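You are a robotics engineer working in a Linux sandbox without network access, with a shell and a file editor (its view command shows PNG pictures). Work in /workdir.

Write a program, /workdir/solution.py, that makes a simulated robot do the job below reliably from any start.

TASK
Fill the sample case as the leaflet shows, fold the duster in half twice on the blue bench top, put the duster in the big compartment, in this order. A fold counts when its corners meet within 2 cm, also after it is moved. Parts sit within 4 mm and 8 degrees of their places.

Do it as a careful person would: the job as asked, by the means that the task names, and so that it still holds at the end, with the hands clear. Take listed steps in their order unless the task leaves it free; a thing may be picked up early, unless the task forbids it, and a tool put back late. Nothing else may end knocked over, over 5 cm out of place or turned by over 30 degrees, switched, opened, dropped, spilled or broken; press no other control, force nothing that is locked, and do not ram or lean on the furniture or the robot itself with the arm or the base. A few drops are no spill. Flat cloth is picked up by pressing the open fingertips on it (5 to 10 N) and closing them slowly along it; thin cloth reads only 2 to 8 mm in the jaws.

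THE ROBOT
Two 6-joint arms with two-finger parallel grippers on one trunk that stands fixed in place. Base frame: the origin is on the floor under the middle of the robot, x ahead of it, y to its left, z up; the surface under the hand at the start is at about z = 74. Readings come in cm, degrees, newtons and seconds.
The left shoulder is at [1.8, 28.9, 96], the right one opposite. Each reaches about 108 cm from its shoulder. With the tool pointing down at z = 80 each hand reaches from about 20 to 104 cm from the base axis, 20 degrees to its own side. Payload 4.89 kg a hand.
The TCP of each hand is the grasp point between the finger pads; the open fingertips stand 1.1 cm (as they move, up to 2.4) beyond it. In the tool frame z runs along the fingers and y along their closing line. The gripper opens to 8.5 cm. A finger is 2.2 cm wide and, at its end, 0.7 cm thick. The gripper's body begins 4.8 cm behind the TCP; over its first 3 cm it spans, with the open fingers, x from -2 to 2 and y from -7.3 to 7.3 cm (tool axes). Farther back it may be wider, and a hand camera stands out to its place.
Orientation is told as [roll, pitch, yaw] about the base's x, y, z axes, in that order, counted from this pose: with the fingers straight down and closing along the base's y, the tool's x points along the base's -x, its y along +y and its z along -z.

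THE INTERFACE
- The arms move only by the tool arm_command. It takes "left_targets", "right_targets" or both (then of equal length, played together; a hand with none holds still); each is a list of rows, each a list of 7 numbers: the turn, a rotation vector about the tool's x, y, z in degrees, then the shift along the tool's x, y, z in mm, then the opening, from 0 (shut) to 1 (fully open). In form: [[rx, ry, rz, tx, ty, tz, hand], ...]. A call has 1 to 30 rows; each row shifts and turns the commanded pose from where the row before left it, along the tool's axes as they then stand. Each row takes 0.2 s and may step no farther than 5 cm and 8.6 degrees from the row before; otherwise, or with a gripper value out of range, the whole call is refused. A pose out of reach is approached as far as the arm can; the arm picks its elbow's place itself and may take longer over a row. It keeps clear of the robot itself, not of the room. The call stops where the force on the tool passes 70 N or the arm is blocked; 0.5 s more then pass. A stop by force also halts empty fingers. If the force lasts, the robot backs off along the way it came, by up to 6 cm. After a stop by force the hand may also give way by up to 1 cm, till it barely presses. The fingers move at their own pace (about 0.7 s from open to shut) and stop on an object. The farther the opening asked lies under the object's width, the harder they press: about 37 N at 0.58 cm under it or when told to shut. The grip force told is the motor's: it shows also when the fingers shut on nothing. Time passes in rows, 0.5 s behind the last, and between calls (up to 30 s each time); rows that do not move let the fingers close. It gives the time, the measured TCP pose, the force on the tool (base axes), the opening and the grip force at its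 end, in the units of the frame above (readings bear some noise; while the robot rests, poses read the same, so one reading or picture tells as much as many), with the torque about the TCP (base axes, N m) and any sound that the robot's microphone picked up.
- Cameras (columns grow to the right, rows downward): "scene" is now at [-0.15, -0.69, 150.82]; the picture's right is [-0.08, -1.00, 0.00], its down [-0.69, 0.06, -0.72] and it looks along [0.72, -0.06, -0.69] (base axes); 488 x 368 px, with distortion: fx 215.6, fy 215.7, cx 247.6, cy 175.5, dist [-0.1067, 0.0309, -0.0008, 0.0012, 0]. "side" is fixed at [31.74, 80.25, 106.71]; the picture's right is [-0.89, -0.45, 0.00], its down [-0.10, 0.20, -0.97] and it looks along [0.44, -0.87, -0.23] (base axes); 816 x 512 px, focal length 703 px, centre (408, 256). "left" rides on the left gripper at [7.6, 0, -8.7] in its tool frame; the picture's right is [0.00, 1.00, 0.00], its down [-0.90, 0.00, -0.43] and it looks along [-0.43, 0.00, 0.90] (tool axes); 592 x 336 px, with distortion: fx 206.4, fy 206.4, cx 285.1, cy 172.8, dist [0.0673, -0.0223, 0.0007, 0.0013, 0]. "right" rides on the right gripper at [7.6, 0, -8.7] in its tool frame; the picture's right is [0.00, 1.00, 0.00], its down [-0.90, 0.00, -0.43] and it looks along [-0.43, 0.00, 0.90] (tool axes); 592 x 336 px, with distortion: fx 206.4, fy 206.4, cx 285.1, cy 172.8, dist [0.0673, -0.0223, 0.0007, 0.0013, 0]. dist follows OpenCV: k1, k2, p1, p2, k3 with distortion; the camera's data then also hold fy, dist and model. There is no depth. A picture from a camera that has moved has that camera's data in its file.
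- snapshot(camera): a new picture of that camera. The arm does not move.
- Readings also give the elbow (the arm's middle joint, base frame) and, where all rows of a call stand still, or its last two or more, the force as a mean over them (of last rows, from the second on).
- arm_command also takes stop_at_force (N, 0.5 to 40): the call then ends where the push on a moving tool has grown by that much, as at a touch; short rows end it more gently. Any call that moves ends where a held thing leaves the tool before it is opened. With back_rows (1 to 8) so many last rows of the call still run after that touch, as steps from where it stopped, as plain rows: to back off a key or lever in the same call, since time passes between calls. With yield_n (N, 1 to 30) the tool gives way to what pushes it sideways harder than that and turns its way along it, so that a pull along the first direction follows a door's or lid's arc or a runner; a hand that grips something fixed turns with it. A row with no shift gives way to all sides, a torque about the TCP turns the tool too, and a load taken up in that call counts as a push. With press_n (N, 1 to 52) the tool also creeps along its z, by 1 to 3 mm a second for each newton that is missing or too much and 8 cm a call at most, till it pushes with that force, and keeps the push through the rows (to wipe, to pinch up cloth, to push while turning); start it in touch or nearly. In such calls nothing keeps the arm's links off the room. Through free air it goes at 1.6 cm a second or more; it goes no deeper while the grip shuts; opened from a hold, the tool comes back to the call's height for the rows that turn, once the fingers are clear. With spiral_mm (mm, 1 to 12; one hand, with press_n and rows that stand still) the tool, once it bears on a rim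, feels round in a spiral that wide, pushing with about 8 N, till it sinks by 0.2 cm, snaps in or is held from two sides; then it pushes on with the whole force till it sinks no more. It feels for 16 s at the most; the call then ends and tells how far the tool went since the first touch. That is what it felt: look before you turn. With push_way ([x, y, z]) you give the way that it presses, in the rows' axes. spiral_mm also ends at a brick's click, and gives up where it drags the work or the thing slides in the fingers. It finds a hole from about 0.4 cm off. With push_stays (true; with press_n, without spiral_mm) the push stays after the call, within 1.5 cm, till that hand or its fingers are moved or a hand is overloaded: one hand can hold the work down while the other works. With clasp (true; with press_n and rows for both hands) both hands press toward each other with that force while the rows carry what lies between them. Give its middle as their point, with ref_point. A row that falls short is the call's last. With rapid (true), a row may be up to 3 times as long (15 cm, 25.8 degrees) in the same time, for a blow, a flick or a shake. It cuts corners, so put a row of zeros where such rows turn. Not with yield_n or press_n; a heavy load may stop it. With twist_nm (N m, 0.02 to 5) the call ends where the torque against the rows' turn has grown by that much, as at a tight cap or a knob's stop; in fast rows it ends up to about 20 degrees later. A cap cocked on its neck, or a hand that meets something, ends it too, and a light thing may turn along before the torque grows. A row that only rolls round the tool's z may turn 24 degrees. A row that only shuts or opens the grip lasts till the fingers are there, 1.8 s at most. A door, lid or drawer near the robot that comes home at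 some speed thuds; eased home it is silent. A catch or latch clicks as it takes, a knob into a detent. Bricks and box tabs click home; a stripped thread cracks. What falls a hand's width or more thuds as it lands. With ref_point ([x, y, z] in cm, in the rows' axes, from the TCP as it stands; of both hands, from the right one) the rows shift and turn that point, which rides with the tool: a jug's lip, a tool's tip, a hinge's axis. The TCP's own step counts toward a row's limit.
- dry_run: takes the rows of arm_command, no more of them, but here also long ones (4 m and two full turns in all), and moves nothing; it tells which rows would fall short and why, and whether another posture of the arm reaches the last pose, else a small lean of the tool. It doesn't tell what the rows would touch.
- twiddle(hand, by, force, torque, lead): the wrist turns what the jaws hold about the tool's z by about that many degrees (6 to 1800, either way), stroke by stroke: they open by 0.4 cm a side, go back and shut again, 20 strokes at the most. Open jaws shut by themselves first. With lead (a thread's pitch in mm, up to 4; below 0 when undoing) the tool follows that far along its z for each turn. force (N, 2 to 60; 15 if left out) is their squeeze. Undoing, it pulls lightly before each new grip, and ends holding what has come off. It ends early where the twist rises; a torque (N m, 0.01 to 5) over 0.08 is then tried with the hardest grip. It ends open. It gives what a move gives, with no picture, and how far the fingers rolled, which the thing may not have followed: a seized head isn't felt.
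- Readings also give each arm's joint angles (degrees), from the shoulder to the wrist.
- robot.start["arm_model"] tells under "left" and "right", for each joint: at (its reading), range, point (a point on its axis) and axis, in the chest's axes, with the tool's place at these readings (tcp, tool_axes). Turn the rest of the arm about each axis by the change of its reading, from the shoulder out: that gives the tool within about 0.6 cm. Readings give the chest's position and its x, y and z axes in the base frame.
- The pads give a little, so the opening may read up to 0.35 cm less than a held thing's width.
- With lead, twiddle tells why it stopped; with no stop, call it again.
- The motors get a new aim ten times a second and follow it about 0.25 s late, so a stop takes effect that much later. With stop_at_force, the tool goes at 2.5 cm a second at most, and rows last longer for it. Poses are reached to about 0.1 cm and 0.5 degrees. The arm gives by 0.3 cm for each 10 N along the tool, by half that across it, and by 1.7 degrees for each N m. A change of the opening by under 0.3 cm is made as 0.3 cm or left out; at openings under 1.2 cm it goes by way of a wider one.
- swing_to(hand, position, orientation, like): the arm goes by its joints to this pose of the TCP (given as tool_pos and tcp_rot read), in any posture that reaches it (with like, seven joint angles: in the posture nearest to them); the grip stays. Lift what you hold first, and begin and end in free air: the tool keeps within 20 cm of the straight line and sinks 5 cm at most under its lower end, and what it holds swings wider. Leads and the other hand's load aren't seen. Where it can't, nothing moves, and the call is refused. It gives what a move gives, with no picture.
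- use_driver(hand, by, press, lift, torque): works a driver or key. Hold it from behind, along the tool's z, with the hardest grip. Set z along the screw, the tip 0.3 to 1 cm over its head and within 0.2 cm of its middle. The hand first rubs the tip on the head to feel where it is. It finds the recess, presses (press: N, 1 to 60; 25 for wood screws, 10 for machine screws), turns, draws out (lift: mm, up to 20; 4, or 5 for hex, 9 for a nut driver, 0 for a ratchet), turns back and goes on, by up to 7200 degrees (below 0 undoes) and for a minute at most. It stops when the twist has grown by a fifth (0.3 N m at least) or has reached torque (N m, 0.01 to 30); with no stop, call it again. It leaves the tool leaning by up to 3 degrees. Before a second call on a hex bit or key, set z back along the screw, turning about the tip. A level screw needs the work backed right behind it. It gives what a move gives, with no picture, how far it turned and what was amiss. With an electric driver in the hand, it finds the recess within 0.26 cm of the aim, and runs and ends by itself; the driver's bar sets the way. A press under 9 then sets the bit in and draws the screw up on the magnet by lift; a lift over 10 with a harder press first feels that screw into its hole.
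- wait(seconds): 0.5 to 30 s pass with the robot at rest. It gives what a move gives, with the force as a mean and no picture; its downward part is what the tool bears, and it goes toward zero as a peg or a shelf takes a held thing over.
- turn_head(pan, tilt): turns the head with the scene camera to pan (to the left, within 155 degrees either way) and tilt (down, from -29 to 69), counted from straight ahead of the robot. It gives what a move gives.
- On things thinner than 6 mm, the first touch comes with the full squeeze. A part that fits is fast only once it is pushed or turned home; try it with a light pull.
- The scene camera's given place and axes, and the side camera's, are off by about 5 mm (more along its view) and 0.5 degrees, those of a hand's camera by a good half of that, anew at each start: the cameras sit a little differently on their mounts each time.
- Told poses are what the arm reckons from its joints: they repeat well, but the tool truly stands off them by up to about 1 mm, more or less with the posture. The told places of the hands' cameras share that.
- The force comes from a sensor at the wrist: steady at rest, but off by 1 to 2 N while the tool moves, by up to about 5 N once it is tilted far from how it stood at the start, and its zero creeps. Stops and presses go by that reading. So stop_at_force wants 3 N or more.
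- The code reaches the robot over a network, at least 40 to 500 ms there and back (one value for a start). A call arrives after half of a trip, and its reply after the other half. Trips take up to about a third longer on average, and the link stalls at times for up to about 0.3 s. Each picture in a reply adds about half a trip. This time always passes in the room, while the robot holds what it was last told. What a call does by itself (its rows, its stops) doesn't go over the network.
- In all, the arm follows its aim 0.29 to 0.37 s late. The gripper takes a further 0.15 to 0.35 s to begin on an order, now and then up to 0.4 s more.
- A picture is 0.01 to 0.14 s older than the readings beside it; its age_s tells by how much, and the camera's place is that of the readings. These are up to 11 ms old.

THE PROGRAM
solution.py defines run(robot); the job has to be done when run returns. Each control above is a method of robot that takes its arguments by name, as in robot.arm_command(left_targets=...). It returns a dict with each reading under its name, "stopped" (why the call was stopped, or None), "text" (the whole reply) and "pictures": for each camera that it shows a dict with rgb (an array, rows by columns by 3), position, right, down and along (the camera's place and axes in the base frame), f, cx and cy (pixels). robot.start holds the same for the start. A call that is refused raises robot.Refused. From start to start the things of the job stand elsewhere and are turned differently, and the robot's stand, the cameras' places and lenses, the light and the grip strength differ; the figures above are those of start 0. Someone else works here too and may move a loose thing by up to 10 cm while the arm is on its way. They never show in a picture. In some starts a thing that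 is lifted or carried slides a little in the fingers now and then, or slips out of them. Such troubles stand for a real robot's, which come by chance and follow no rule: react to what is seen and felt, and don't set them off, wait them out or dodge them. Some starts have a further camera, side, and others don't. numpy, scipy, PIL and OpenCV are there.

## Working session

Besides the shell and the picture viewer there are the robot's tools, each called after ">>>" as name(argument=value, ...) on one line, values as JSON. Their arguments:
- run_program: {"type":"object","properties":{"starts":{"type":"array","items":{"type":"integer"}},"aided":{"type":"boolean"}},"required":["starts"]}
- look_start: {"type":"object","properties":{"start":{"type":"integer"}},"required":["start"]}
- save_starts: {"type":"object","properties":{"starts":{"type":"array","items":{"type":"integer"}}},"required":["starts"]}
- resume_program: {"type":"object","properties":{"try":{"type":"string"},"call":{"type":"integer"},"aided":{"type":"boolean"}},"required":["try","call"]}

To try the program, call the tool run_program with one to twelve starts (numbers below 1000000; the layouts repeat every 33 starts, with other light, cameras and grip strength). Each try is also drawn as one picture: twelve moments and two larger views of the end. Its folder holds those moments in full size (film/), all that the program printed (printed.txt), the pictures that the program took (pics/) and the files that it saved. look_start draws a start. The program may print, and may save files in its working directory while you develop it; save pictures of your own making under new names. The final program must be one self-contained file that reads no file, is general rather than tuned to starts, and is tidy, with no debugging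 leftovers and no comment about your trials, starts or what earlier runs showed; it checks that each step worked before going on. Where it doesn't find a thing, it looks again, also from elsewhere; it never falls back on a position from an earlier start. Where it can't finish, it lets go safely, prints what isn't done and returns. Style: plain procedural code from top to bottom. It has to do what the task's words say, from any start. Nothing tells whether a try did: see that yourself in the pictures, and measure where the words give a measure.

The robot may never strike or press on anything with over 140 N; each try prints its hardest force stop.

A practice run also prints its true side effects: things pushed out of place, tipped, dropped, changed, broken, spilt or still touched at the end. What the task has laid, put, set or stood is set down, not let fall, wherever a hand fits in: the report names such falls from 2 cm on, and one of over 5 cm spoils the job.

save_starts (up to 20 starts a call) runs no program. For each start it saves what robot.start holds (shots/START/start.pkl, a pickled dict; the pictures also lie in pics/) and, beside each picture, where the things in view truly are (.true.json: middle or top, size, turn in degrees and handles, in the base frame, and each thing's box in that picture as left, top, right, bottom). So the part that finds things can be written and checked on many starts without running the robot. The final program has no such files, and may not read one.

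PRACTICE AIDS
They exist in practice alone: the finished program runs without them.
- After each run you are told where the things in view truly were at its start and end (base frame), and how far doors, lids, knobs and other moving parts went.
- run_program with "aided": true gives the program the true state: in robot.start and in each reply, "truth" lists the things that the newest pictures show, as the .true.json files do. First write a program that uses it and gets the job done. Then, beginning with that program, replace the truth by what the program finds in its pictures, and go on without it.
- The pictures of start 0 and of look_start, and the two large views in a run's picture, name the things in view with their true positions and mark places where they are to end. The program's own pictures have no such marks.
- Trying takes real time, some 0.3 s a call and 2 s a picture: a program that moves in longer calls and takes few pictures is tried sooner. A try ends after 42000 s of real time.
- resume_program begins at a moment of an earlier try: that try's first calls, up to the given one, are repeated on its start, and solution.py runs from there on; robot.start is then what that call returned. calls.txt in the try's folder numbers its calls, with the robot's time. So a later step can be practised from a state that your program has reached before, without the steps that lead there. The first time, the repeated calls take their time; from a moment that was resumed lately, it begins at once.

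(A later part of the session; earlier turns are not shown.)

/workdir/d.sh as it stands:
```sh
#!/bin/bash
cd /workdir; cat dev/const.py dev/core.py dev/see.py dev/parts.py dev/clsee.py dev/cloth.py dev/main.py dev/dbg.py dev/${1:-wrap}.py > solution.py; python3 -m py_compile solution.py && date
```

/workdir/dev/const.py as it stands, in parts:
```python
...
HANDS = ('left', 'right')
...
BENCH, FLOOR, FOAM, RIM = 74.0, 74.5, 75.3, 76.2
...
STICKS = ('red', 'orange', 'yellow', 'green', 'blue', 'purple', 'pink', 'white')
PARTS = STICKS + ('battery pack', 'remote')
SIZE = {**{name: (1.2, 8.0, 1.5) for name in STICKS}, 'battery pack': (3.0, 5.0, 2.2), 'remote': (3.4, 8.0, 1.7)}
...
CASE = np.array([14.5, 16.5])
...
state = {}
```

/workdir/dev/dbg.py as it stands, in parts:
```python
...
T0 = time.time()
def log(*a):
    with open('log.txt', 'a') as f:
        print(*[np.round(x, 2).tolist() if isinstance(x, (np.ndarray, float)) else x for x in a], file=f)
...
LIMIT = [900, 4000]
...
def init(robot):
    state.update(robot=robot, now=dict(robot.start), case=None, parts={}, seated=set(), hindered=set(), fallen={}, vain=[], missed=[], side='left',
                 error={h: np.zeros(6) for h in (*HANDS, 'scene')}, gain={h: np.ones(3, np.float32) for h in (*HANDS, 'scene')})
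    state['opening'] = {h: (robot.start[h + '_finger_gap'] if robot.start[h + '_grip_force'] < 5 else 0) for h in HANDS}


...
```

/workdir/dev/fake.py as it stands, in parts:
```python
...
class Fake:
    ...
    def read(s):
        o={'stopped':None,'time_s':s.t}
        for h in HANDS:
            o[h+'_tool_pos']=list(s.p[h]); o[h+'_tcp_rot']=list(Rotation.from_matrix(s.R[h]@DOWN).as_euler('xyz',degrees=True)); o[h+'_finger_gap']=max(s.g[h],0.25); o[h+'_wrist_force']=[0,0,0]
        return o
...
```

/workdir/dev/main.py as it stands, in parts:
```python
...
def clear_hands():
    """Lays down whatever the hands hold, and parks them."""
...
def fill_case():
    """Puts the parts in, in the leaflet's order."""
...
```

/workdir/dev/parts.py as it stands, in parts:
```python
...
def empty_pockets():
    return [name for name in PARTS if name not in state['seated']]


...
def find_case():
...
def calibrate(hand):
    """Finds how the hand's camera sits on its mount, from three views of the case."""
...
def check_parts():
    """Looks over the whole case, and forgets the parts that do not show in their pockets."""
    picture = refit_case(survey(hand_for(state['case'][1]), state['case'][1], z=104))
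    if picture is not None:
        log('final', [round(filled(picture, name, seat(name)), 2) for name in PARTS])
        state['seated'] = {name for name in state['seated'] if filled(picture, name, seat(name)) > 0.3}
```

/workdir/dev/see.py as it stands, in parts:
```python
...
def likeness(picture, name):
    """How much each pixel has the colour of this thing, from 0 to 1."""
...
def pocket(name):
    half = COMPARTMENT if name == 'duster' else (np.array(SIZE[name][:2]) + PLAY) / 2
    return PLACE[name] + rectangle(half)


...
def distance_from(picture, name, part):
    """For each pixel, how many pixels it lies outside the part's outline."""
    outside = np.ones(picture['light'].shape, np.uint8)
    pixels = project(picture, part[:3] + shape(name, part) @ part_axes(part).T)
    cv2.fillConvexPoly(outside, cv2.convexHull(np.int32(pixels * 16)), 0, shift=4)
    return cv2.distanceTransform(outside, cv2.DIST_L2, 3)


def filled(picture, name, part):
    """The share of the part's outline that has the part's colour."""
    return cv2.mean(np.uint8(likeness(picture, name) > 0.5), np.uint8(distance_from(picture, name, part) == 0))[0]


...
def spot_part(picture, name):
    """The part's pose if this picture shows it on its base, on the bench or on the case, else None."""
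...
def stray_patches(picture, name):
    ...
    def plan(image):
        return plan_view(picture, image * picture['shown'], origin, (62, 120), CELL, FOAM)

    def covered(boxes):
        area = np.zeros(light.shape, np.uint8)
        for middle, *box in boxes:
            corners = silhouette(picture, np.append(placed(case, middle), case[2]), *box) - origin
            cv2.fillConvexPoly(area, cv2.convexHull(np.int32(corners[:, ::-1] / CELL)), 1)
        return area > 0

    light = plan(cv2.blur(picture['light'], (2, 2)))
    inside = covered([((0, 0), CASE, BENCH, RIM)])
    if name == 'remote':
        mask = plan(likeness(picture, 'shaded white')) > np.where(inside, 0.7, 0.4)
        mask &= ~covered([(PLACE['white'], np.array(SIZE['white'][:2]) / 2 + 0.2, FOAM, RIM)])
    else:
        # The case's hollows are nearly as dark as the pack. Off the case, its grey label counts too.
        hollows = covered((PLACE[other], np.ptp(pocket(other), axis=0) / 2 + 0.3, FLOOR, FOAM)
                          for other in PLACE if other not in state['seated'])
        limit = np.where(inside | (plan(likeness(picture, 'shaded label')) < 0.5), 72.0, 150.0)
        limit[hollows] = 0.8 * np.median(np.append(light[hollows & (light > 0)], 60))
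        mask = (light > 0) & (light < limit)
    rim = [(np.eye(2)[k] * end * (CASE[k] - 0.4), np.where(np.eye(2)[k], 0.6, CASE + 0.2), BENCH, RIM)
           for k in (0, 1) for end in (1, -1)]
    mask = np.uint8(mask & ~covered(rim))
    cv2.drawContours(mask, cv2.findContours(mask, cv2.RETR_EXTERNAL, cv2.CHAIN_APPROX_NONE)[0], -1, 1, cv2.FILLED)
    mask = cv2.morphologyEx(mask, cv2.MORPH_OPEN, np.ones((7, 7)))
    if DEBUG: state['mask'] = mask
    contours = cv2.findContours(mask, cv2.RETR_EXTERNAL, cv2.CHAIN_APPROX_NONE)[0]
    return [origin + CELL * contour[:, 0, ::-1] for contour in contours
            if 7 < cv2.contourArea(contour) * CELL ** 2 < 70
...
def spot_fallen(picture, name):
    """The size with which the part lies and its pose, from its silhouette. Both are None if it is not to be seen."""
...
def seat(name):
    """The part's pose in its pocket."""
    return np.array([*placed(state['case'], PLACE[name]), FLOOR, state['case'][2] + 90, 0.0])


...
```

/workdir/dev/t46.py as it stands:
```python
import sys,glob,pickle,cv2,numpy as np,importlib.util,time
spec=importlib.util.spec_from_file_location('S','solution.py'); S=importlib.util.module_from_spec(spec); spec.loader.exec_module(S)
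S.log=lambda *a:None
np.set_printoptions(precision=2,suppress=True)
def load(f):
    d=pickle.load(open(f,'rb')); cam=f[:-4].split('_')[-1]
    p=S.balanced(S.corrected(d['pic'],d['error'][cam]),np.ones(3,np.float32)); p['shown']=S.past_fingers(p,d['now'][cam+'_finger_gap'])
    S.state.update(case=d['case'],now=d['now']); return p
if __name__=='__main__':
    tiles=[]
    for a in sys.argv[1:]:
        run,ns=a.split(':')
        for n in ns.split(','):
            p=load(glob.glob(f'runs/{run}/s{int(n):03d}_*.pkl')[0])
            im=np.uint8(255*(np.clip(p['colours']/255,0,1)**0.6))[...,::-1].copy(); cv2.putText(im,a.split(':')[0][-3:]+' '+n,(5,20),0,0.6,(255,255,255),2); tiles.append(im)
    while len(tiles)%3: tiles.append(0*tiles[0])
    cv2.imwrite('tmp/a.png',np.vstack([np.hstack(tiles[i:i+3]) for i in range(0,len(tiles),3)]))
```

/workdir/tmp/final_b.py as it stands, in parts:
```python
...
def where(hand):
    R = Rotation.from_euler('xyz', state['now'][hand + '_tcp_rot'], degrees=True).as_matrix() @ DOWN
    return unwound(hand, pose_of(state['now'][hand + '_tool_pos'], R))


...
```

```bash
cd /workdir && cat > dev/wrap6.py <<'E'

def fit(outline, folds): pass
def tell(name):
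    for t in state['now'].get('truth') or []:
        if name.split()[0] in t['name']: log('   TRUE', {k: v for k, v in t.items() if k not in ('box', 'name')})
def run(robot):
    LIMIT[:] = (robot.start['time_s'] + 330, 3300)
    init(robot)
    state['seated'] = set(STICKS)
    try:
        find_case()
        for hand in HANDS: calibrate(hand)
        state['seated'] = set(PARTS)
        check_parts()
        log('todo', empty_pockets())
        fill_case()
        log('== RESULT', empty_pockets(), state['now']['time_s'], int(time.time() - T0))
        clear_hands()
    except OutOfTime:
        log('out of time')
E
./d.sh wrap6; sed -n 236,243p runs/025_start320/calls.txt | cut -c1-150; sed -n 278,285p runs/025_start321/calls.txt | cut -c1-150
```

```text
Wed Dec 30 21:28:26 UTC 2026
236 407.4 s arm_command
237 409.8 s arm_command
238 411.1 s arm_command
239 415.8 s arm_command
240 419.4 s arm_command
241 419.6 s snapshot
242 423.7 s arm_command
243 426.5 s arm_command
278 447.8 s arm_command
279 449.3 s arm_command
280 450.2 s arm_command
281 451.9 s arm_command
282 454.2 s arm_command
283 454.3 s snapshot
284 456.7 s arm_command
285 456.8 s snapshot
```

>>> resume_program(try="025_start320", call=241, aided=true)

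```text
start 320: the program ran to its end; ended at 491 s after 39 calls; force stops 0; side effects: none; picture: runs/027_start320/film.png
truly, at the start (base frame, cm): sample case middle [82.0, 22.6, 75.1], turned 2.0 degrees; neon sample middle [84.6, -14.5, 74.8], turned -177.0 degrees; neon sample middle [74.0, -6.5, 74.8], turned -63.0 degrees; neon sample middle [66.6, -27.3, 74.8], turned 158.0 degrees; neon sample middle [76.4, -13.3, 74.8], turned 105.0 degrees; neon sample middle [65.0, -12.7, 74.8], turned 105.0 degrees; neon sample middle [83.9, -24.5, 74.8], turned -25.0 degrees; neon sample middle [81.0, 1.7, 74.8], turned -73.0 degrees; neon sample middle [65.6, 0.5, 74.8], turned -97.0 degrees; remote middle [92.4, -7.5, 74.8], turned 58.0 degrees; battery pack middle [90.8, -20.0, 75.1], turned 26.0 degrees; duster middle [78.8, 54.8, 75.8], its own corners [[73.7, 62.2, 74.3], [80.5, 58.1, 74.1], [88.2, 50.9, 75.7], [75.9, 63.2, 74.9]], 20% lying open; blue bench top top [94.0, 30.0, 74.0], turned -90.0 degrees; big compartment top [78.2, 16.5, 74.5], turned 2.0 degrees
truly, at the end (base frame, cm): sample case middle [82.0, 22.5, 75.1], turned 2.0 degrees; neon sample middle [70.1, 32.3, 75.3], turned -177.0 degrees; neon sample middle [73.3, 32.6, 75.3], turned 3.0 degrees; neon sample middle [76.7, 32.6, 75.3], turned 2.0 degrees; neon sample middle [79.9, 32.9, 75.3], turned -177.0 degrees; neon sample middle [83.2, 33.0, 75.3], turned -178.0 degrees; neon sample middle [86.5, 33.1, 75.3], turned 2.0 degrees; neon sample middle [89.8, 33.3, 75.3], turned 2.0 degrees; neon sample middle [93.1, 33.3, 75.3], turned 2.0 degrees; remote middle [92.0, 21.8, 75.3], turned 2.0 degrees; battery pack middle [81.6, -10.3, 75.5], turned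 84.0 degrees; duster middle [78.8, 54.8, 75.8], its own corners [[73.7, 62.2, 74.3], [80.5, 58.1, 74.1], [88.2, 50.9, 75.7], [75.9, 63.2, 74.9]], 20% lying open; blue bench top top [94.0, 30.0, 74.0], turned -90.0 degrees; big compartment top [78.3, 16.4, 74.5], turned 2.0 degrees; marker middle [70.1, -69.8, 74.8], turned 5.0 degrees; torch middle [70.0, -77.0, 75.2], turned -6.0 degrees
```

>>> resume_program(try="025_start321", call=283, aided=true)

```text
start 321: the program ran to its end; ended at 640 s after 111 calls; force stops 0; side effects: none; picture: runs/028_start321/film.png
truly, at the start (base frame, cm): sample case middle [87.0, 3.2, 75.1], turned -98.0 degrees; neon sample middle [95.2, -19.1, 74.8], turned -116.0 degrees; neon sample middle [82.6, -38.0, 74.8], turned -69.0 degrees; neon sample middle [77.4, -23.3, 74.8], turned -75.0 degrees; neon sample middle [96.2, -39.6, 74.8], turned -160.0 degrees; neon sample middle [80.6, -45.7, 74.8], turned 137.0 degrees; neon sample middle [104.1, -34.1, 74.8], turned 17.0 degrees; neon sample middle [69.5, -38.8, 74.8], turned 83.0 degrees; neon sample middle [72.1, -32.3, 74.8], turned -140.0 degrees; remote middle [85.8, -26.7, 74.8], turned -15.0 degrees; battery pack middle [88.7, -44.4, 75.1], turned -12.0 degrees; duster middle [87.1, 34.7, 75.7], its own corners [[81.7, 44.0, 76.6], [86.6, 36.3, 74.1], [96.0, 31.5, 74.1], [87.4, 44.0, 74.5]], 25% lying open; blue bench top top [99.0, 10.0, 74.0], turned -90.0 degrees; big compartment top [81.6, 8.0, 74.5], turned -98.0 degrees
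truly, at the end (base frame, cm): sample case middle [86.6, 3.3, 75.1], turned -98.0 degrees; neon sample middle [98.4, 13.3, 75.3], turned -98.0 degrees; neon sample middle [97.9, 10.0, 75.3], turned -98.0 degrees; neon sample middle [97.4, 6.8, 75.3], turned -98.0 degrees; neon sample middle [97.0, 3.5, 75.3], turned 82.0 degrees; neon sample middle [96.6, 0.2, 75.3], turned 82.0 degrees; neon sample middle [96.1, -3.0, 75.3], turned 82.0 degrees; neon sample middle [95.7, -6.3, 75.3], turned 83.0 degrees; neon sample middle [95.2, -9.6, 75.3], turned -98.0 degrees; remote middle [84.0, -6.5, 75.3], turned -98.0 degrees; battery pack middle [74.7, -5.3, 75.6], turned -97.0 degrees; duster middle [87.1, 34.7, 75.7], its own corners [[81.7, 44.0, 76.6], [86.6, 36.3, 74.1], [96.0, 31.5, 74.1], [87.4, 44.0, 74.5]], 25% lying open; blue bench top top [99.0, 10.0, 74.0], turned -90.0 degrees; big compartment top [81.2, 8.0, 74.5], turned -98.0 degrees
```

```bash
cd /workdir; for r in 027_start320 028_start321; do echo "=== $r"; grep -v -E '^   (case|entry|dipped|half|depth|in hand)' runs/$r/log.txt | sed -e "s/np.float64//" | cut -c1-200 | head -70; done
```

```text
=== 027_start320
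   spot case [81.65, 22.72, 2.16] 0.7 0.99
calibrate left 3 [82.03, 22.42, 2.32] [-0.06, 0.04, 0.67, 0.03, -0.05, -0.01] 1.0
calibrate right 2 [81.94, 22.48, 2.33] [0.01, 0.03, 0.73, -0.16, 0.05, 0.06] 1.0
final [0.75, 0.85, 0.92, 0.77, 0.65, 0.79, 0.99, 0.64, 0.34, 0.0]
todo ['remote']
remote [92.05, -7.53, 74.0, 147.12, 0.0] #17 455.1
   way ('left', 20) ((272.32773970063187), 9.0)
   seen [92.31, -7.41, 73.99, 147.77, 0.15] for [92.05, -7.53, 74.0, 147.12, 0.0] {}
   touch -0.01
   gap 3.41
   outcome in
   check 1.0 [0.06, 0.13] -0.07
final [0.75, 0.84, 0.95, 0.76, 0.67, 0.77, 0.99, 0.61, 0.4, 0.8]
== RESULT [] 487.4 1438
=== 028_start321
   spot case [86.61, 3.44, 262.33] 0.65 0.93
calibrate left 3 [86.65, 3.34, 262.37] [0.0, -0.05, 0.55, 0.31, 0.04, 0.02] 0.9
calibrate right 3 [86.59, 3.34, 262.29] [-0.13, -0.17, 0.5, -0.06, 0.03, -0.05] 0.9
final [0.59, 0.86, 0.93, 0.72, 0.66, 0.73, 1.0, 0.71, 0.89, 0.0]
todo ['remote']
remote [84.91, -20.3, 74.0, 51.5, 0.0] #20 490.5
   relay ('right', (51.49969780575409), 0, 0) [74.0, -16.71, 74.0, 0.0, 0.0]
   seen [84.87, -20.35, 74.0, 50.57, 0.0] for [84.91, -20.3, 74.0, 51.5, 0.0] {'remote': (1.7, 8.0, 3.4)}
   touch 0.01
   gap 1.73
   seen [74.08, -16.75, 74.0, 0.18, 0.0] for [74.0, -16.71, 74.0, 0.0, 0.0] {'remote': (1.7, 8.0, 3.4)}
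   touch 0.01
   gap 7.99
   rolled remote (1.7, 8.0, 3.4) right 90.0 [74.08, -16.75, 74.0, 180.0, 0.0]
   seen [74.16, -16.72, 74.0, -0.66, 0.0] for [74.08, -16.75, 74.0, 180.0, 0.0] {'remote': (3.4, 8.0, 1.7)}
   touch 0.01
   gap 7.99
   rolled remote (3.4, 8.0, 1.7) right 450.0 [74.16, -16.72, 74.0, 179.2, 0.0]
   seen None for [74.16, -16.72, 74.0, 179.2, 0.0] {}
   rolled remote (1.7, 8.0, 3.4) right 449.2 None
remote [74.28, -16.9, 74.0, -0.76, 0.0] #61 561.3
   relay ('right', (-0.7566772919771537), 0, 0) [72.0, -24.74, 74.0, 0.0, 0.0]
   seen [74.23, -16.94, 74.0, 0.11, 0.0] for [74.28, -16.9, 74.0, -0.76, 0.0] {'remote': (1.7, 8.0, 3.4)}
   touch 0.01
   gap 1.68
   seen [71.94, -24.94, 74.0, 0.52, 0.0] for [72.0, -24.74, 74.0, 0.0, 0.0] {'remote': (1.7, 8.0, 3.4)}
   touch -0.0
   gap 7.99
   rolled remote (1.7, 8.0, 3.4) right 90.0 [71.94, -24.94, 74.0, 180.34, 0.0]
   seen [71.92, -24.8, 73.99, -0.21, 0.01] for [71.94, -24.94, 74.0, 180.34, 0.0] {}
   rolled remote (3.4, 8.0, 1.7) right 450.34 None
remote [71.92, -24.8, 73.99, -0.21, 0.01] #89 606.4
   way ('right', 0) ((352.22939633077783), 9.0)
   seen [71.82, -24.86, 73.98, 179.86, 0.28] for [71.92, -24.8, 73.99, -0.21, 0.01] {}
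   touch 0.04
   gap 3.41
   outcome in
   check 1.0 [-0.05, -0.11] -0.02
final [0.67, 0.87, 0.91, 0.77, 0.65, 0.81, 1.0, 0.61, 0.82, 0.68]
== RESULT [] 635.3 1922
```

```bash
cd /workdir && grep -h '^final' runs/0[12]*/log.txt | python3 -c "
import sys,numpy as np,re
A=np.array([[float(x) for x in re.findall(r'\d\.\d+',l)] for l in sys.stdin if len(re.findall(r'\d\.\d+',l))==10]); print(len(A))
for k in range(10): print(k,np.sort(A[:,k][A[:,k]>0.1])[:14])"; ls runs/028_start321/*.pkl | sed 's#.*/##' | tr '\n' ' '; cat > dev/t48.py <<'E'
exec(open('dev/t46.py').read().split("if __name__")[0])
tiles=[];S.DEBUG=1
for a in sys.argv[2:]:
    run,ns=a.split(':')
    for n in ns.split(','):
        p=load(glob.glob(f'runs/{run}/s{int(n):03d}_*.pkl')[0]); S.state.update(seated=set(),vain=[],m={})
        print(run,n,S.spot_part(p,sys.argv[1]),S.spot_fallen(p,sys.argv[1])); [print('     ',k[0],np.array(min(v))) for k,v in S.state['m'].items() if min(v)[0]<0.5]
        tiles+=[p['rgb'][...,::-1],cv2.resize(cv2.cvtColor(S.state['mask'][:,200:800]*255,cv2.COLOR_GRAY2BGR),(391,336))]
        tiles[-2:]=[np.hstack(tiles[-2:])]
while len(tiles)%2: tiles.append(0*tiles[0])
cv2.imwrite('tmp/a.png',np.vstack([np.hstack(tiles[i:i+2]) for i in range(0,len(tiles),2)]))
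E
python3 dev/t48.py remote 026_start10:40,71,93 028_start321:59
```

```text
53
0 [0.52 0.52 0.53 0.53 0.54 0.54 0.55 0.55 0.55 0.57 0.57 0.57 0.58 0.59]
1 [0.79 0.81 0.82 0.82 0.82 0.82 0.83 0.83 0.83 0.83 0.83 0.84 0.84 0.84]
2 [0.82 0.85 0.86 0.86 0.86 0.87 0.87 0.88 0.88 0.89 0.89 0.89 0.89 0.91]
3 [0.68 0.7  0.7  0.72 0.72 0.72 0.73 0.74 0.74 0.76 0.76 0.76 0.76 0.76]
4 [0.56 0.59 0.59 0.59 0.6  0.6  0.6  0.6  0.61 0.61 0.61 0.61 0.63 0.64]
5 [0.66 0.66 0.67 0.67 0.68 0.69 0.69 0.7  0.71 0.71 0.72 0.72 0.72 0.72]
6 [0.92 0.95 0.96 0.96 0.98 0.98 0.99 0.99 0.99 0.99 0.99 0.99 0.99 0.99]
7 [0.45 0.61 0.61 0.63 0.64 0.64 0.64 0.65 0.65 0.65 0.65 0.65 0.66 0.66]
8 [0.34 0.4  0.82 0.85 0.86 0.87 0.87 0.87 0.88 0.88 0.89 0.9  0.9  0.91]
9 [0.62 0.66 0.67 0.67 0.67 0.67 0.68 0.68 0.68 0.68 0.68 0.68 0.69 0.69]
s002_right.pkl s005_left.pkl s007_left.pkl s009_left.pkl s012_right.pkl s014_right.pkl s016_right.pkl s018_right.pkl s020_right.pkl s022_right.pkl s024_right.pkl s037_right.pkl s048_right.pkl s059_right.pkl s061_right.pkl s063_right.pkl s065_right.pkl s078_right.pkl s089_right.pkl s091_right.pkl s099_right.pkl s108_right.pkl s110_right.pkl 026_start10 40 [ 74.12 -55.45  73.97  30.55  -0.  ] ((3.4, 8.0, 1.7), array([ 74.13, -55.5 ,  74.  ,  30.63,   0.  ]))
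      (1.7, 8.0, 3.4) [  0.26  74.4  -56.    30.8    0.11]
      (3.4, 8.0, 1.7) [  0.14  74.1  -55.5   30.6    0.17]
026_start10 71 None ((1.7, 8.0, 3.4), array([71.91, 16.35, 74.  ,  0.27,  0.  ]))
      (1.7, 8.0, 3.4) [ 0.09 71.9  16.4   0.3   0.12]
      (3.4, 8.0, 1.7) [ 0.24 71.9  17.    0.3   0.16]
026_start10 93 None ((1.7, 8.0, 3.4), array([71.82, 16.85, 74.  , -0.91,  0.  ]))
      (1.7, 8.0, 3.4) [ 0.15 71.8  16.8  -0.9   0.16]
      (3.4, 8.0, 1.7) [ 0.28 71.8  17.5  -1.1   0.2 ]
028_start321 59 None (None, None)
      (1.7, 8.0, 3.4) [  0.28  74.2  -17.3    0.1    0.28]
      (3.4, 8.0, 1.7) [  0.42  74.2  -17.9   -0.2    0.3 ]
```

View /workdir/tmp/a.png

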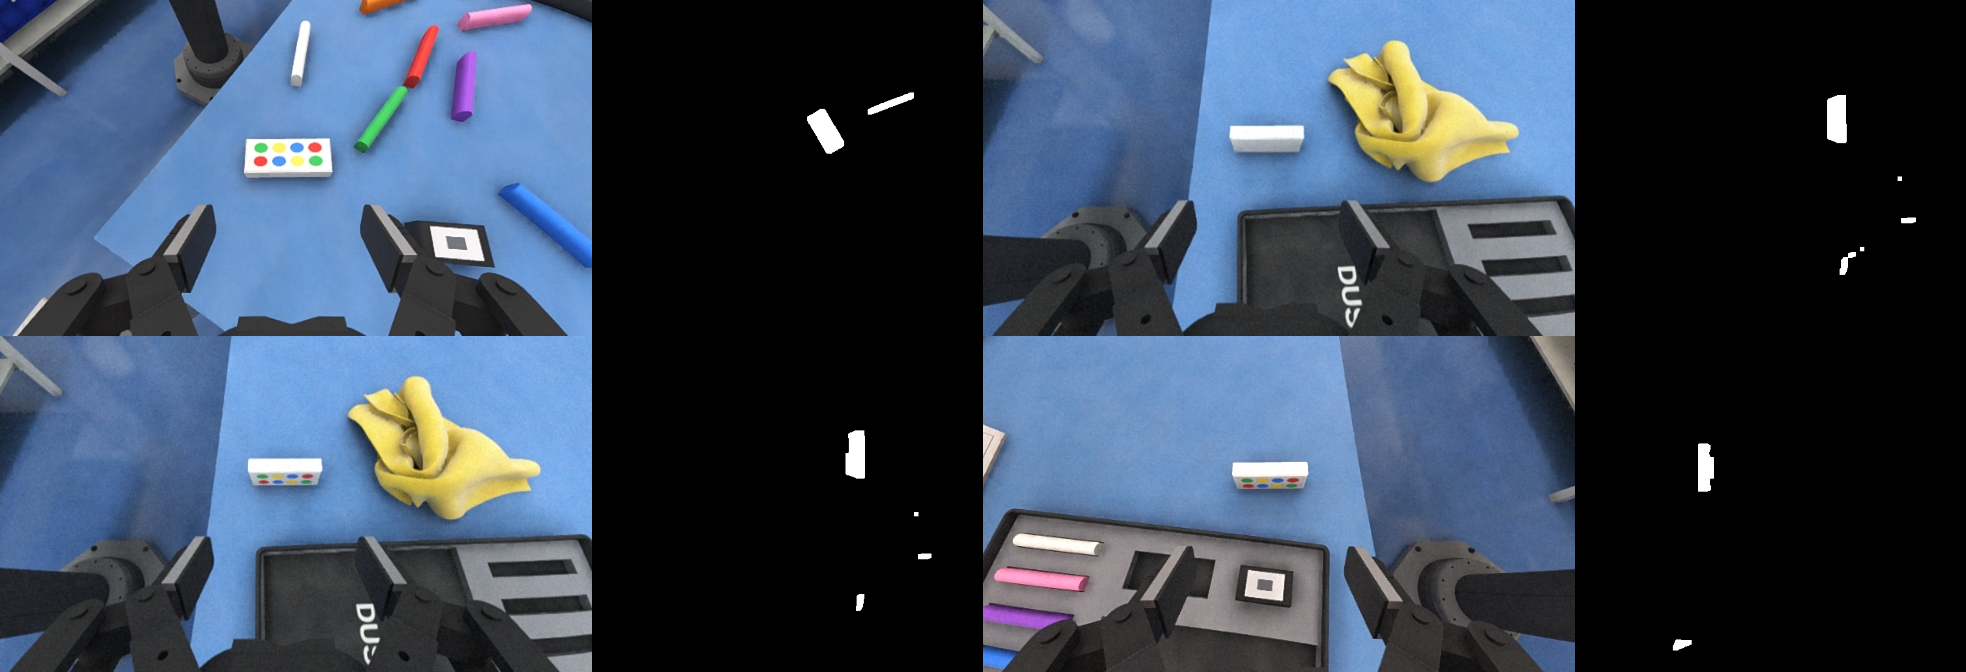

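```bash
cd /workdir && python3 - <<'E'
s=open('dev/see.py').read()
a=s.index("    inside = covered([((0, 0)"); b=s.index("    rim = [(np.eye(2)")
s=s[:a]+'''    # Off the case, grey is the remote's shaded side or the pack's label.
    grey = (plan(likeness(picture, 'shaded label')) > 0.5) & ~covered([((0, 0), CASE, BENCH, RIM)])
    if name == 'remote':
        mask = grey | (plan(likeness(picture, 'shaded white')) > 0.7)
        mask &= ~covered([(PLACE['white'], np.array(SIZE['white'][:2]) / 2 + 0.2, FOAM, RIM)])
    else:
        # The case's hollows are nearly as dark as the pack.
        hollows = covered((PLACE[other], np.ptp(pocket(other), axis=0) / 2 + 0.3, FLOOR, FOAM)
                          for other in PLACE if other not in state['seated'])
        floor = np.median(np.append(light[hollows & (light > 0)], 60))
        mask = (light > 0) & (light < np.where(hollows, 0.8 * floor, np.where(grey, 150, 72)))
'''+s[b:]
open('dev/see.py','w').write(s)
s=open('dev/parts.py').read()
s=s.replace("""        state['seated'] = {name for name in state['seated'] if filled(picture, name, seat(name)) > 0.3}""","""        state['seated'] = {name for name in state['seated']
                           if filled(picture, name, seat(name)) > (0.6 if name == 'battery pack' else 0.3)}""")
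open('dev/parts.py','w').write(s)
E
./d.sh wrap6; python3 dev/t48.py remote 026_start10:40,51,53,57,71,82,93 028_start321:20,24,37,48,59,61,65,78 026_start8:73 026_start3:60; python3 dev/t44.py | grep -v '^    '
```

```text
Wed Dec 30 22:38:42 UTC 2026
026_start10 40 [ 74.12 -55.45  73.97  30.55  -0.  ] ((3.4, 8.0, 1.7), array([ 74.15, -55.5 ,  74.  ,  30.49,   0.  ]))
      (1.7, 8.0, 3.4) [  0.26  74.4  -56.    30.6    0.1 ]
      (3.4, 8.0, 1.7) [  0.14  74.1  -55.5   30.5    0.16]
026_start10 51 None ((1.7, 8.0, 3.4), array([ 73.95, -55.06,  74.  ,  30.15,   0.  ]))
      (1.7, 8.0, 3.4) [  0.18  73.9  -55.1   29.2    0.2 ]
      (3.4, 8.0, 1.7) [  0.31  74.3  -55.6   29.2    0.26]
026_start10 53 None ((1.7, 8.0, 3.4), array([ 73.99, -54.9 ,  74.  ,  31.47,   0.  ]))
      (1.7, 8.0, 3.4) [  0.17  74.   -54.9   31.4    0.17]
      (3.4, 8.0, 1.7) [  0.29  74.3  -55.3   29.9    0.29]
      (1.7, 8.0, 3.4) [  0.27  68.7  -42.8  108.7    0.41]
026_start10 57 None ((1.7, 8.0, 3.4), array([ 73.91, -55.02,  74.  ,  31.07,   0.  ]))
      (1.7, 8.0, 3.4) [  0.13  73.9  -55.    31.1    0.13]
      (3.4, 8.0, 1.7) [  0.4  74.3 -54.8  30.3   0.3]
      (1.7, 8.0, 3.4) [  0.43  68.9  -44.2  114.6    0.65]
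026_start10 71 None ((1.7, 8.0, 3.4), array([71.91, 16.33, 74.  ,  0.14,  0.  ]))
      (1.7, 8.0, 3.4) [ 0.08 71.9  16.3   0.1   0.11]
      (3.4, 8.0, 1.7) [ 0.23 71.9  17.    0.2   0.15]
026_start10 82 None ((3.4, 8.0, 1.7), array([71.84, 16.24, 74.  ,  0.16,  0.  ]))
      (3.4, 8.0, 1.7) [ 0.49 94.6  14.6  16.    0.61]
      (1.7, 8.0, 3.4) [ 0.2  71.8  15.6   0.6   0.05]
      (3.4, 8.0, 1.7) [ 0.08 71.8  16.2   0.2   0.11]
026_start10 93 None ((1.7, 8.0, 3.4), array([71.79, 16.73, 74.  ,  0.8 ,  0.  ]))
      (1.7, 8.0, 3.4) [ 0.08 71.8  16.7   0.8   0.11]
      (3.4, 8.0, 1.7) [ 0.23 71.8  17.4   0.5   0.15]
028_start321 20 None ((1.7, 8.0, 3.4), array([ 84.85, -20.29,  74.  ,  51.42,   0.  ]))
      (1.7, 8.0, 3.4) [  0.11  84.8  -20.3   51.4    0.09]
      (3.4, 8.0, 1.7) [  0.38  85.4  -20.1   48.2    0.21]
028_start321 24 None ((1.7, 8.0, 3.4), array([ 84.87, -20.34,  74.  ,  50.58,   0.  ]))
      (1.7, 8.0, 3.4) [  0.14  84.9  -20.3   49.3    0.13]
      (3.4, 8.0, 1.7) [  0.4  85.2 -20.   49.9   0.3]
028_start321 37 None ((1.7, 8.0, 3.4), array([ 74.07, -16.73,  74.  ,   0.08,   0.  ]))
      (1.7, 8.0, 3.4) [  0.08  74.1  -16.7    0.1    0.1 ]
      (3.4, 8.0, 1.7) [  0.23  74.1  -17.4    0.1    0.15]
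028_start321 48 None ((3.4, 8.0, 1.7), array([ 74.17, -16.63,  74.  ,  -0.05,   0.  ]))
      (1.7, 8.0, 3.4) [  0.19  74.2  -16.     0.3    0.03]
      (3.4, 8.0, 1.7) [  0.07  74.2  -16.6   -0.     0.1 ]
028_start321 59 None ((1.7, 8.0, 3.4), array([ 74.22, -16.92,  74.  ,  -0.45,   0.  ]))
      (1.7, 8.0, 3.4) [  0.08  74.2  -16.9   -0.4    0.11]
      (3.4, 8.0, 1.7) [  0.24  74.2  -17.6   -0.1    0.15]
028_start321 61 None ((1.7, 8.0, 3.4), array([ 74.29, -16.92,  74.  ,  -1.02,   0.  ]))
      (1.7, 8.0, 3.4) [  0.06  74.3  -16.9   -1.     0.05]
      (3.4, 8.0, 1.7) [  0.35  74.7  -16.7    0.7    0.24]
028_start321 65 None ((1.7, 8.0, 3.4), array([ 74.2 , -16.93,  74.  ,  -0.83,   0.  ]))
      (1.7, 8.0, 3.4) [  0.08  74.2  -16.9   -0.8    0.09]
      (3.4, 8.0, 1.7) [  0.37  74.7  -16.9    0.2    0.25]
028_start321 78 None ((1.7, 8.0, 3.4), array([ 71.93, -24.79,  74.  ,   0.46,   0.  ]))
      (1.7, 8.0, 3.4) [  0.07  71.9  -24.8    0.5    0.1 ]
      (3.4, 8.0, 1.7) [  0.23  71.9  -25.4    0.4    0.15]
026_start8 73 None ((1.7, 8.0, 3.4), array([ 68.65, -26.52,  74.  ,   4.12,   0.  ]))
      (1.7, 8.0, 3.4) [  0.26  77.2  -32.7  -24.1    0.39]
      (3.4, 8.0, 1.7) [  0.49  77.6  -32.7  -21.3    0.56]
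      (1.7, 8.0, 3.4) [ 0.29 75.2  -6.5  -6.7   0.27]
      (3.4, 8.0, 1.7) [ 0.26 75.6  -6.   -3.9   0.33]
      (1.7, 8.0, 3.4) [  0.16  68.6  -26.5    4.1    0.25]
      (3.4, 8.0, 1.7) [  0.44  68.9  -26.4    5.     0.49]
026_start3 60 None ((3.4, 8.0, 1.7), array([ 86.17, -42.7 ,  74.  ,   1.26,   0.  ]))
      (1.7, 8.0, 3.4) [  0.32  85.6  -42.2    5.7    0.09]
      (3.4, 8.0, 1.7) [  0.09  86.2  -42.7    1.3    0.12]
      (1.7, 8.0, 3.4) [  0.29  77.6  -27.9    4.3    0.45]
      (3.4, 8.0, 1.7) [  0.49  78.   -28.1    1.2    0.58]
      (1.7, 8.0, 3.4) [ 0.22 64.4  -6.5  -2.9   0.27]
      (3.4, 8.0, 1.7) [ 0.46 64.5  -6.2  -1.7   0.48]
[81.99 22.69  2.43]
251 up [ 90.76 -20.2   74.   115.81  -0.01] fallen (None, None) 0.52s
254 up [ 90.83 -19.97  74.01 115.69  -0.06] fallen ((3.0, 5.0, 2.2), array([ 90.83, -19.82,  74.  , 114.79,   0.  ])) 0.35s
269 up [81.96 -5.43 74.   -0.12  0.12] fallen ((3.0, 5.0, 2.2), array([81.87, -5.39, 74.  ,  0.37,  0.  ])) 0.49s
279 up None fallen ((2.2, 5.0, 3.0), array([ 81.37, -10.14,  74.  ,  -5.5 ,   0.  ])) 0.44s
283 up None fallen ((2.2, 5.0, 3.0), array([ 81.56, -10.23,  74.  ,  -4.4 ,   0.  ])) 0.27s
286 up None fallen ((2.2, 5.0, 3.0), array([ 81.32, -10.27,  74.  ,  -4.57,   0.  ])) 0.50s
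288 up None fallen (None, None) 0.36s
291 up None fallen ((3.0, 5.0, 2.2), array([ 81.66, -10.91,  74.  ,  -5.64,   0.  ])) 0.33s
295 up None fallen ((2.2, 5.0, 3.0), array([81.32, -9.92, 74.  , -6.09,  0.  ])) 0.32s
298 up None fallen (None, None) 0.22s
324 up None fallen ((2.2, 5.0, 3.0), array([ 81.35, -10.12,  74.  ,  -5.41,   0.  ])) 0.33s
327 up None fallen ((2.2, 5.0, 3.0), array([ 81.55, -10.26,  74.  ,  -4.28,   0.  ])) 0.30s
330 up None fallen ((2.2, 5.0, 3.0), array([ 81.36, -10.25,  74.  ,  -4.75,   0.  ])) 0.41s
[ 86.75   3.75 262.79]
312 up None fallen (None, None) 0.22s
314 up [ 85.73 -26.66  74.02  74.86   0.2 ] fallen (None, None) 0.33s
324 up None fallen ((1.7, 8.0, 3.4), array([ 85.03, -20.08,  74.  ,  51.25,   0.  ])) 0.42s
326 up None fallen (None, None) 0.35s
328 up None fallen ((1.7, 8.0, 3.4), array([ 85.03, -20.11,  74.  ,  51.37,   0.  ])) 0.32s
330 up None fallen (None, None) 0.33s
```

>>> resume_program(try="025_start320", call=241, aided=true)

```text
start 320: the program ran to its end; ended at 637 s after 112 calls; force stops 0; side effects: none; picture: runs/029_start320/film.png
truly, at the start (base frame, cm): sample case middle [82.0, 22.6, 75.1], turned 2.0 degrees; neon sample middle [84.6, -14.5, 74.8], turned -177.0 degrees; neon sample middle [74.0, -6.5, 74.8], turned -63.0 degrees; neon sample middle [66.6, -27.3, 74.8], turned 158.0 degrees; neon sample middle [76.4, -13.3, 74.8], turned 105.0 degrees; neon sample middle [65.0, -12.7, 74.8], turned 105.0 degrees; neon sample middle [83.9, -24.5, 74.8], turned -25.0 degrees; neon sample middle [81.0, 1.7, 74.8], turned -73.0 degrees; neon sample middle [65.6, 0.5, 74.8], turned -97.0 degrees; remote middle [92.4, -7.5, 74.8], turned 58.0 degrees; battery pack middle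 [90.8, -20.0, 75.1], turned 26.0 degrees; duster middle [78.8, 54.8, 75.8], its own corners [[73.7, 62.2, 74.3], [80.5, 58.1, 74.1], [88.2, 50.9, 75.7], [75.9, 63.2, 74.9]], 20% lying open; blue bench top top [94.0, 30.0, 74.0], turned -90.0 degrees; big compartment top [78.2, 16.5, 74.5], turned 2.0 degrees
truly, at the end (base frame, cm): sample case middle [82.0, 22.8, 75.1], turned 3.0 degrees; neon sample middle [70.1, 32.5, 75.3], turned -177.0 degrees; neon sample middle [73.3, 32.7, 75.3], turned 3.0 degrees; neon sample middle [76.6, 32.8, 75.3], turned 2.0 degrees; neon sample middle [79.8, 33.1, 75.3], turned -177.0 degrees; neon sample middle [83.2, 33.2, 75.3], turned -177.0 degrees; neon sample middle [86.4, 33.3, 75.3], turned 3.0 degrees; neon sample middle [89.8, 33.6, 75.3], turned 3.0 degrees; neon sample middle [93.0, 33.6, 75.3], turned 2.0 degrees; remote middle [92.0, 22.1, 75.3], turned 3.0 degrees; battery pack middle [92.5, 12.7, 75.6], turned 2.0 degrees; duster middle [78.8, 54.8, 75.8], its own corners [[73.7, 62.2, 74.3], [80.5, 58.1, 74.1], [88.2, 50.9, 75.7], [75.9, 63.2, 74.9]], 20% lying open; blue bench top top [94.0, 30.0, 74.0], turned -90.0 degrees; big compartment top [78.3, 16.6, 74.5], turned 3.0 degrees; marker middle [70.1, -69.8, 74.8], turned 5.0 degrees; torch middle [70.0, -77.0, 75.2], turned -6.0 degrees
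```

```bash
cd /workdir; grep -v -E '^   (case|entry|dipped|half|depth|in hand)' runs/029_start320/log.txt | sed -e "s/np.float64//" | cut -c1-180 | head -60
```

```text
   spot case [81.64, 22.76, 2.15] 0.7 0.99
calibrate left 3 [82.02, 22.43, 2.29] [-0.04, 0.03, 0.66, 0.05, -0.04, -0.01] 1.0
calibrate right 2 [81.94, 22.45, 2.29] [0.01, 0.03, 0.72, -0.16, 0.06, 0.06] 1.0
final [0.75, 0.83, 0.96, 0.77, 0.65, 0.82, 0.98, 0.65, 0.37, 0.0]
todo ['battery pack', 'remote']
battery pack [93.06, 11.92, 75.31, 88.68, -0.01] #17 455.1
   relay ('left', (88.67814872458548), -15, 0) [84.0, 0.38, 74.0, 0.0, 0.0]
   seen None for [93.06, 11.92, 75.31, 88.68, -0.01] {}
battery pack [93.27, 11.94, 75.31, 91.69, -0.01] #24 469.2
   relay ('left', (91.68577575502631), -15, 0) [84.0, 0.39, 74.0, 0.0, 0.0]
   seen None for [93.27, 11.94, 75.31, 91.69, -0.01] {}
battery pack [93.36, 11.54, 75.31, 93.82, 0.0] #32 488.5
   relay ('left', (93.82239831921054), -15, 0) [84.0, 0.38, 74.0, 0.0, 0.0]
   seen None for [93.36, 11.54, 75.31, 93.82, 0.0] {}
battery pack [81.58, -10.02, 74.0, -5.57, 0.0] #40 507.6
   relay ('right', (-5.571742144214473), 0, 0) [78.0, -3.64, 74.0, 30.0, 0.0]
   seen [81.7, -10.12, 74.0, -5.46, 0.0] for [81.58, -10.02, 74.0, -5.57, 0.0] {'battery pack': (2.2, 5.0, 3.0)}
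   touch -0.0
   gap 2.21
   seen [78.14, -3.84, 74.0, 31.02, 0.0] for [78.0, -3.64, 74.0, 30.0, 0.0] {'battery pack': (2.2, 5.0, 3.0)}
   touch -0.01
   gap 4.99
   rolled battery pack (2.2, 5.0, 3.0) right 300.0 [78.14, -3.84, 74.0, 30.96, 0.0]
   seen [78.2, -3.92, 74.0, 30.81, -0.0] for [78.14, -3.84, 74.0, 30.96, 0.0] {}
   rolled battery pack (3.0, 5.0, 2.2) right 300.96 None
battery pack [78.2, -3.92, 74.0, 30.81, -0.0] #70 565.9
   way ('left', 10) ((272.231200291219), 9.0)
   seen [78.12, -3.89, 74.0, 30.24, -0.01] for [78.2, -3.92, 74.0, 30.81, -0.0] {}
   touch -0.03
   gap 2.99
   outcome in
   check 1.0 [0.0, 0.03] -0.43
remote [92.27, -7.38, 74.0, 148.01, -0.02] #90 602.3
   way ('left', 20) ((272.6882736490975), 9.0)
   seen [92.33, -7.39, 73.99, 147.98, 0.23] for [92.27, -7.38, 74.0, 148.01, -0.02] {}
   touch -0.01
   gap 3.41
   outcome in
   check 1.0 [0.05, 0.14] -0.41
final [0.75, 0.83, 0.97, 0.76, 0.65, 0.83, 0.98, 0.62, 0.98, 0.78]
== RESULT [] 633.2 591
```

```bash
cd /workdir && cat > dev/t49.py <<'E'
exec(open('dev/t46.py').read().split("if __name__")[0])
from multiprocessing import Pool
def one(f):
    d=pickle.load(open(f,'rb'))
    if d['case'] is None or f.endswith('scene.pkl') or 'error' not in d: return
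    T=[t for t in d['now'].get('truth') or [] if t['name']=='battery pack']
    S.state.update(seated=set(),vain=[],fallen={})
    p=load(f); a=S.spot_part(p,'battery pack')
    if a is None: return
    inside=S.distance_from(p,'battery pack',a)==0
    return f,bool(T and T[0].get('tilt',0)<20 and np.linalg.norm(a[:2]-T[0]['centre'][:2])<1.5),np.percentile(p['light'][inside],75),a[:3]
if __name__=='__main__':
    fs=sorted(glob.glob('runs/0[12]*/s0[0-3]*_*.pkl')); fs=fs[::max(1,len(fs)//400)]
    fs=[f for f in fs if int(f[5:8]) not in (24,25)]+glob.glob('runs/029*/s0[0-6]*.pkl')+glob.glob('runs/026_start1/s0[4-9]*.pkl')+glob.glob('runs/026_start9/s0[4-9]*.pkl')
    R=[r for r in Pool(2).map(one,fs) if r]
    print('true',len([r for r in R if r[1]]),np.sort([r[2] for r in R if r[1]])[:20].round())
    for r in sorted(R,key=lambda r:r[2]):
        if not r[1]: print(r[0][5:],round(r[2]),r[3])
E
python3 dev/t49.py | cut -c1-150 | head -70
```

```text
true 130 [181. 210. 211. 211. 213. 214. 214. 214. 215. 216. 217. 218. 218. 220.
 221. 221. 221. 221. 221. 222.]
010_start7/s032_left.pkl 98 [62.7  68.58 74.  ]
010_start20/s006_left.pkl 136 [ 71.18 -37.58  75.31]
019_start82/s020_left.pkl 137 [88.11 84.6  74.  ]
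019_start66/s022_left.pkl 139 [52.24 23.16 74.  ]
029_start320/s024_right.pkl 141 [93.27 11.94 75.31]
029_start320/s032_right.pkl 144 [93.36 11.54 75.31]
019_start73/s022_left.pkl 144 [66.1  -8.64 75.31]
023_start206/s022_left.pkl 148 [73.99  8.95 75.29]
023_start208/s027_left.pkl 149 [93.17  6.16 75.3 ]
011_start7/s039_left.pkl 162 [82.34 -5.44 74.5 ]
022_start167/s020_left.pkl 172 [ 90.55 -12.45  74.5 ]
020_start125/s006_left.pkl 173 [78.1  2.7 75.3]
010_start16/s018_left.pkl 174 [ 85.77 -26.3   74.5 ]
026_start1/s098_right.pkl 174 [78.23  7.5  74.5 ]
022_start165/s020_left.pkl 192 [98.2  77.97 74.  ]
026_start9/s066_right.pkl 197 [76.54 28.59 74.  ]
026_start1/s092_right.pkl 202 [109.46 -61.43  74.  ]
026_start1/s056_right.pkl 203 [109.59 -61.34  74.  ]
026_start1/s074_right.pkl 205 [109.43 -61.38  74.  ]
022_start185/s008_left.pkl 214 [ 98.01 -59.98  74.  ]
010_start16/s008_left.pkl 224 [ 93.29 -42.51  74.  ]
023_start206/s013_right.pkl 253 [ 79.08 -31.25  74.  ]
019_start74/s006_left.pkl 277 [ 89.28 -24.32  74.  ]
```

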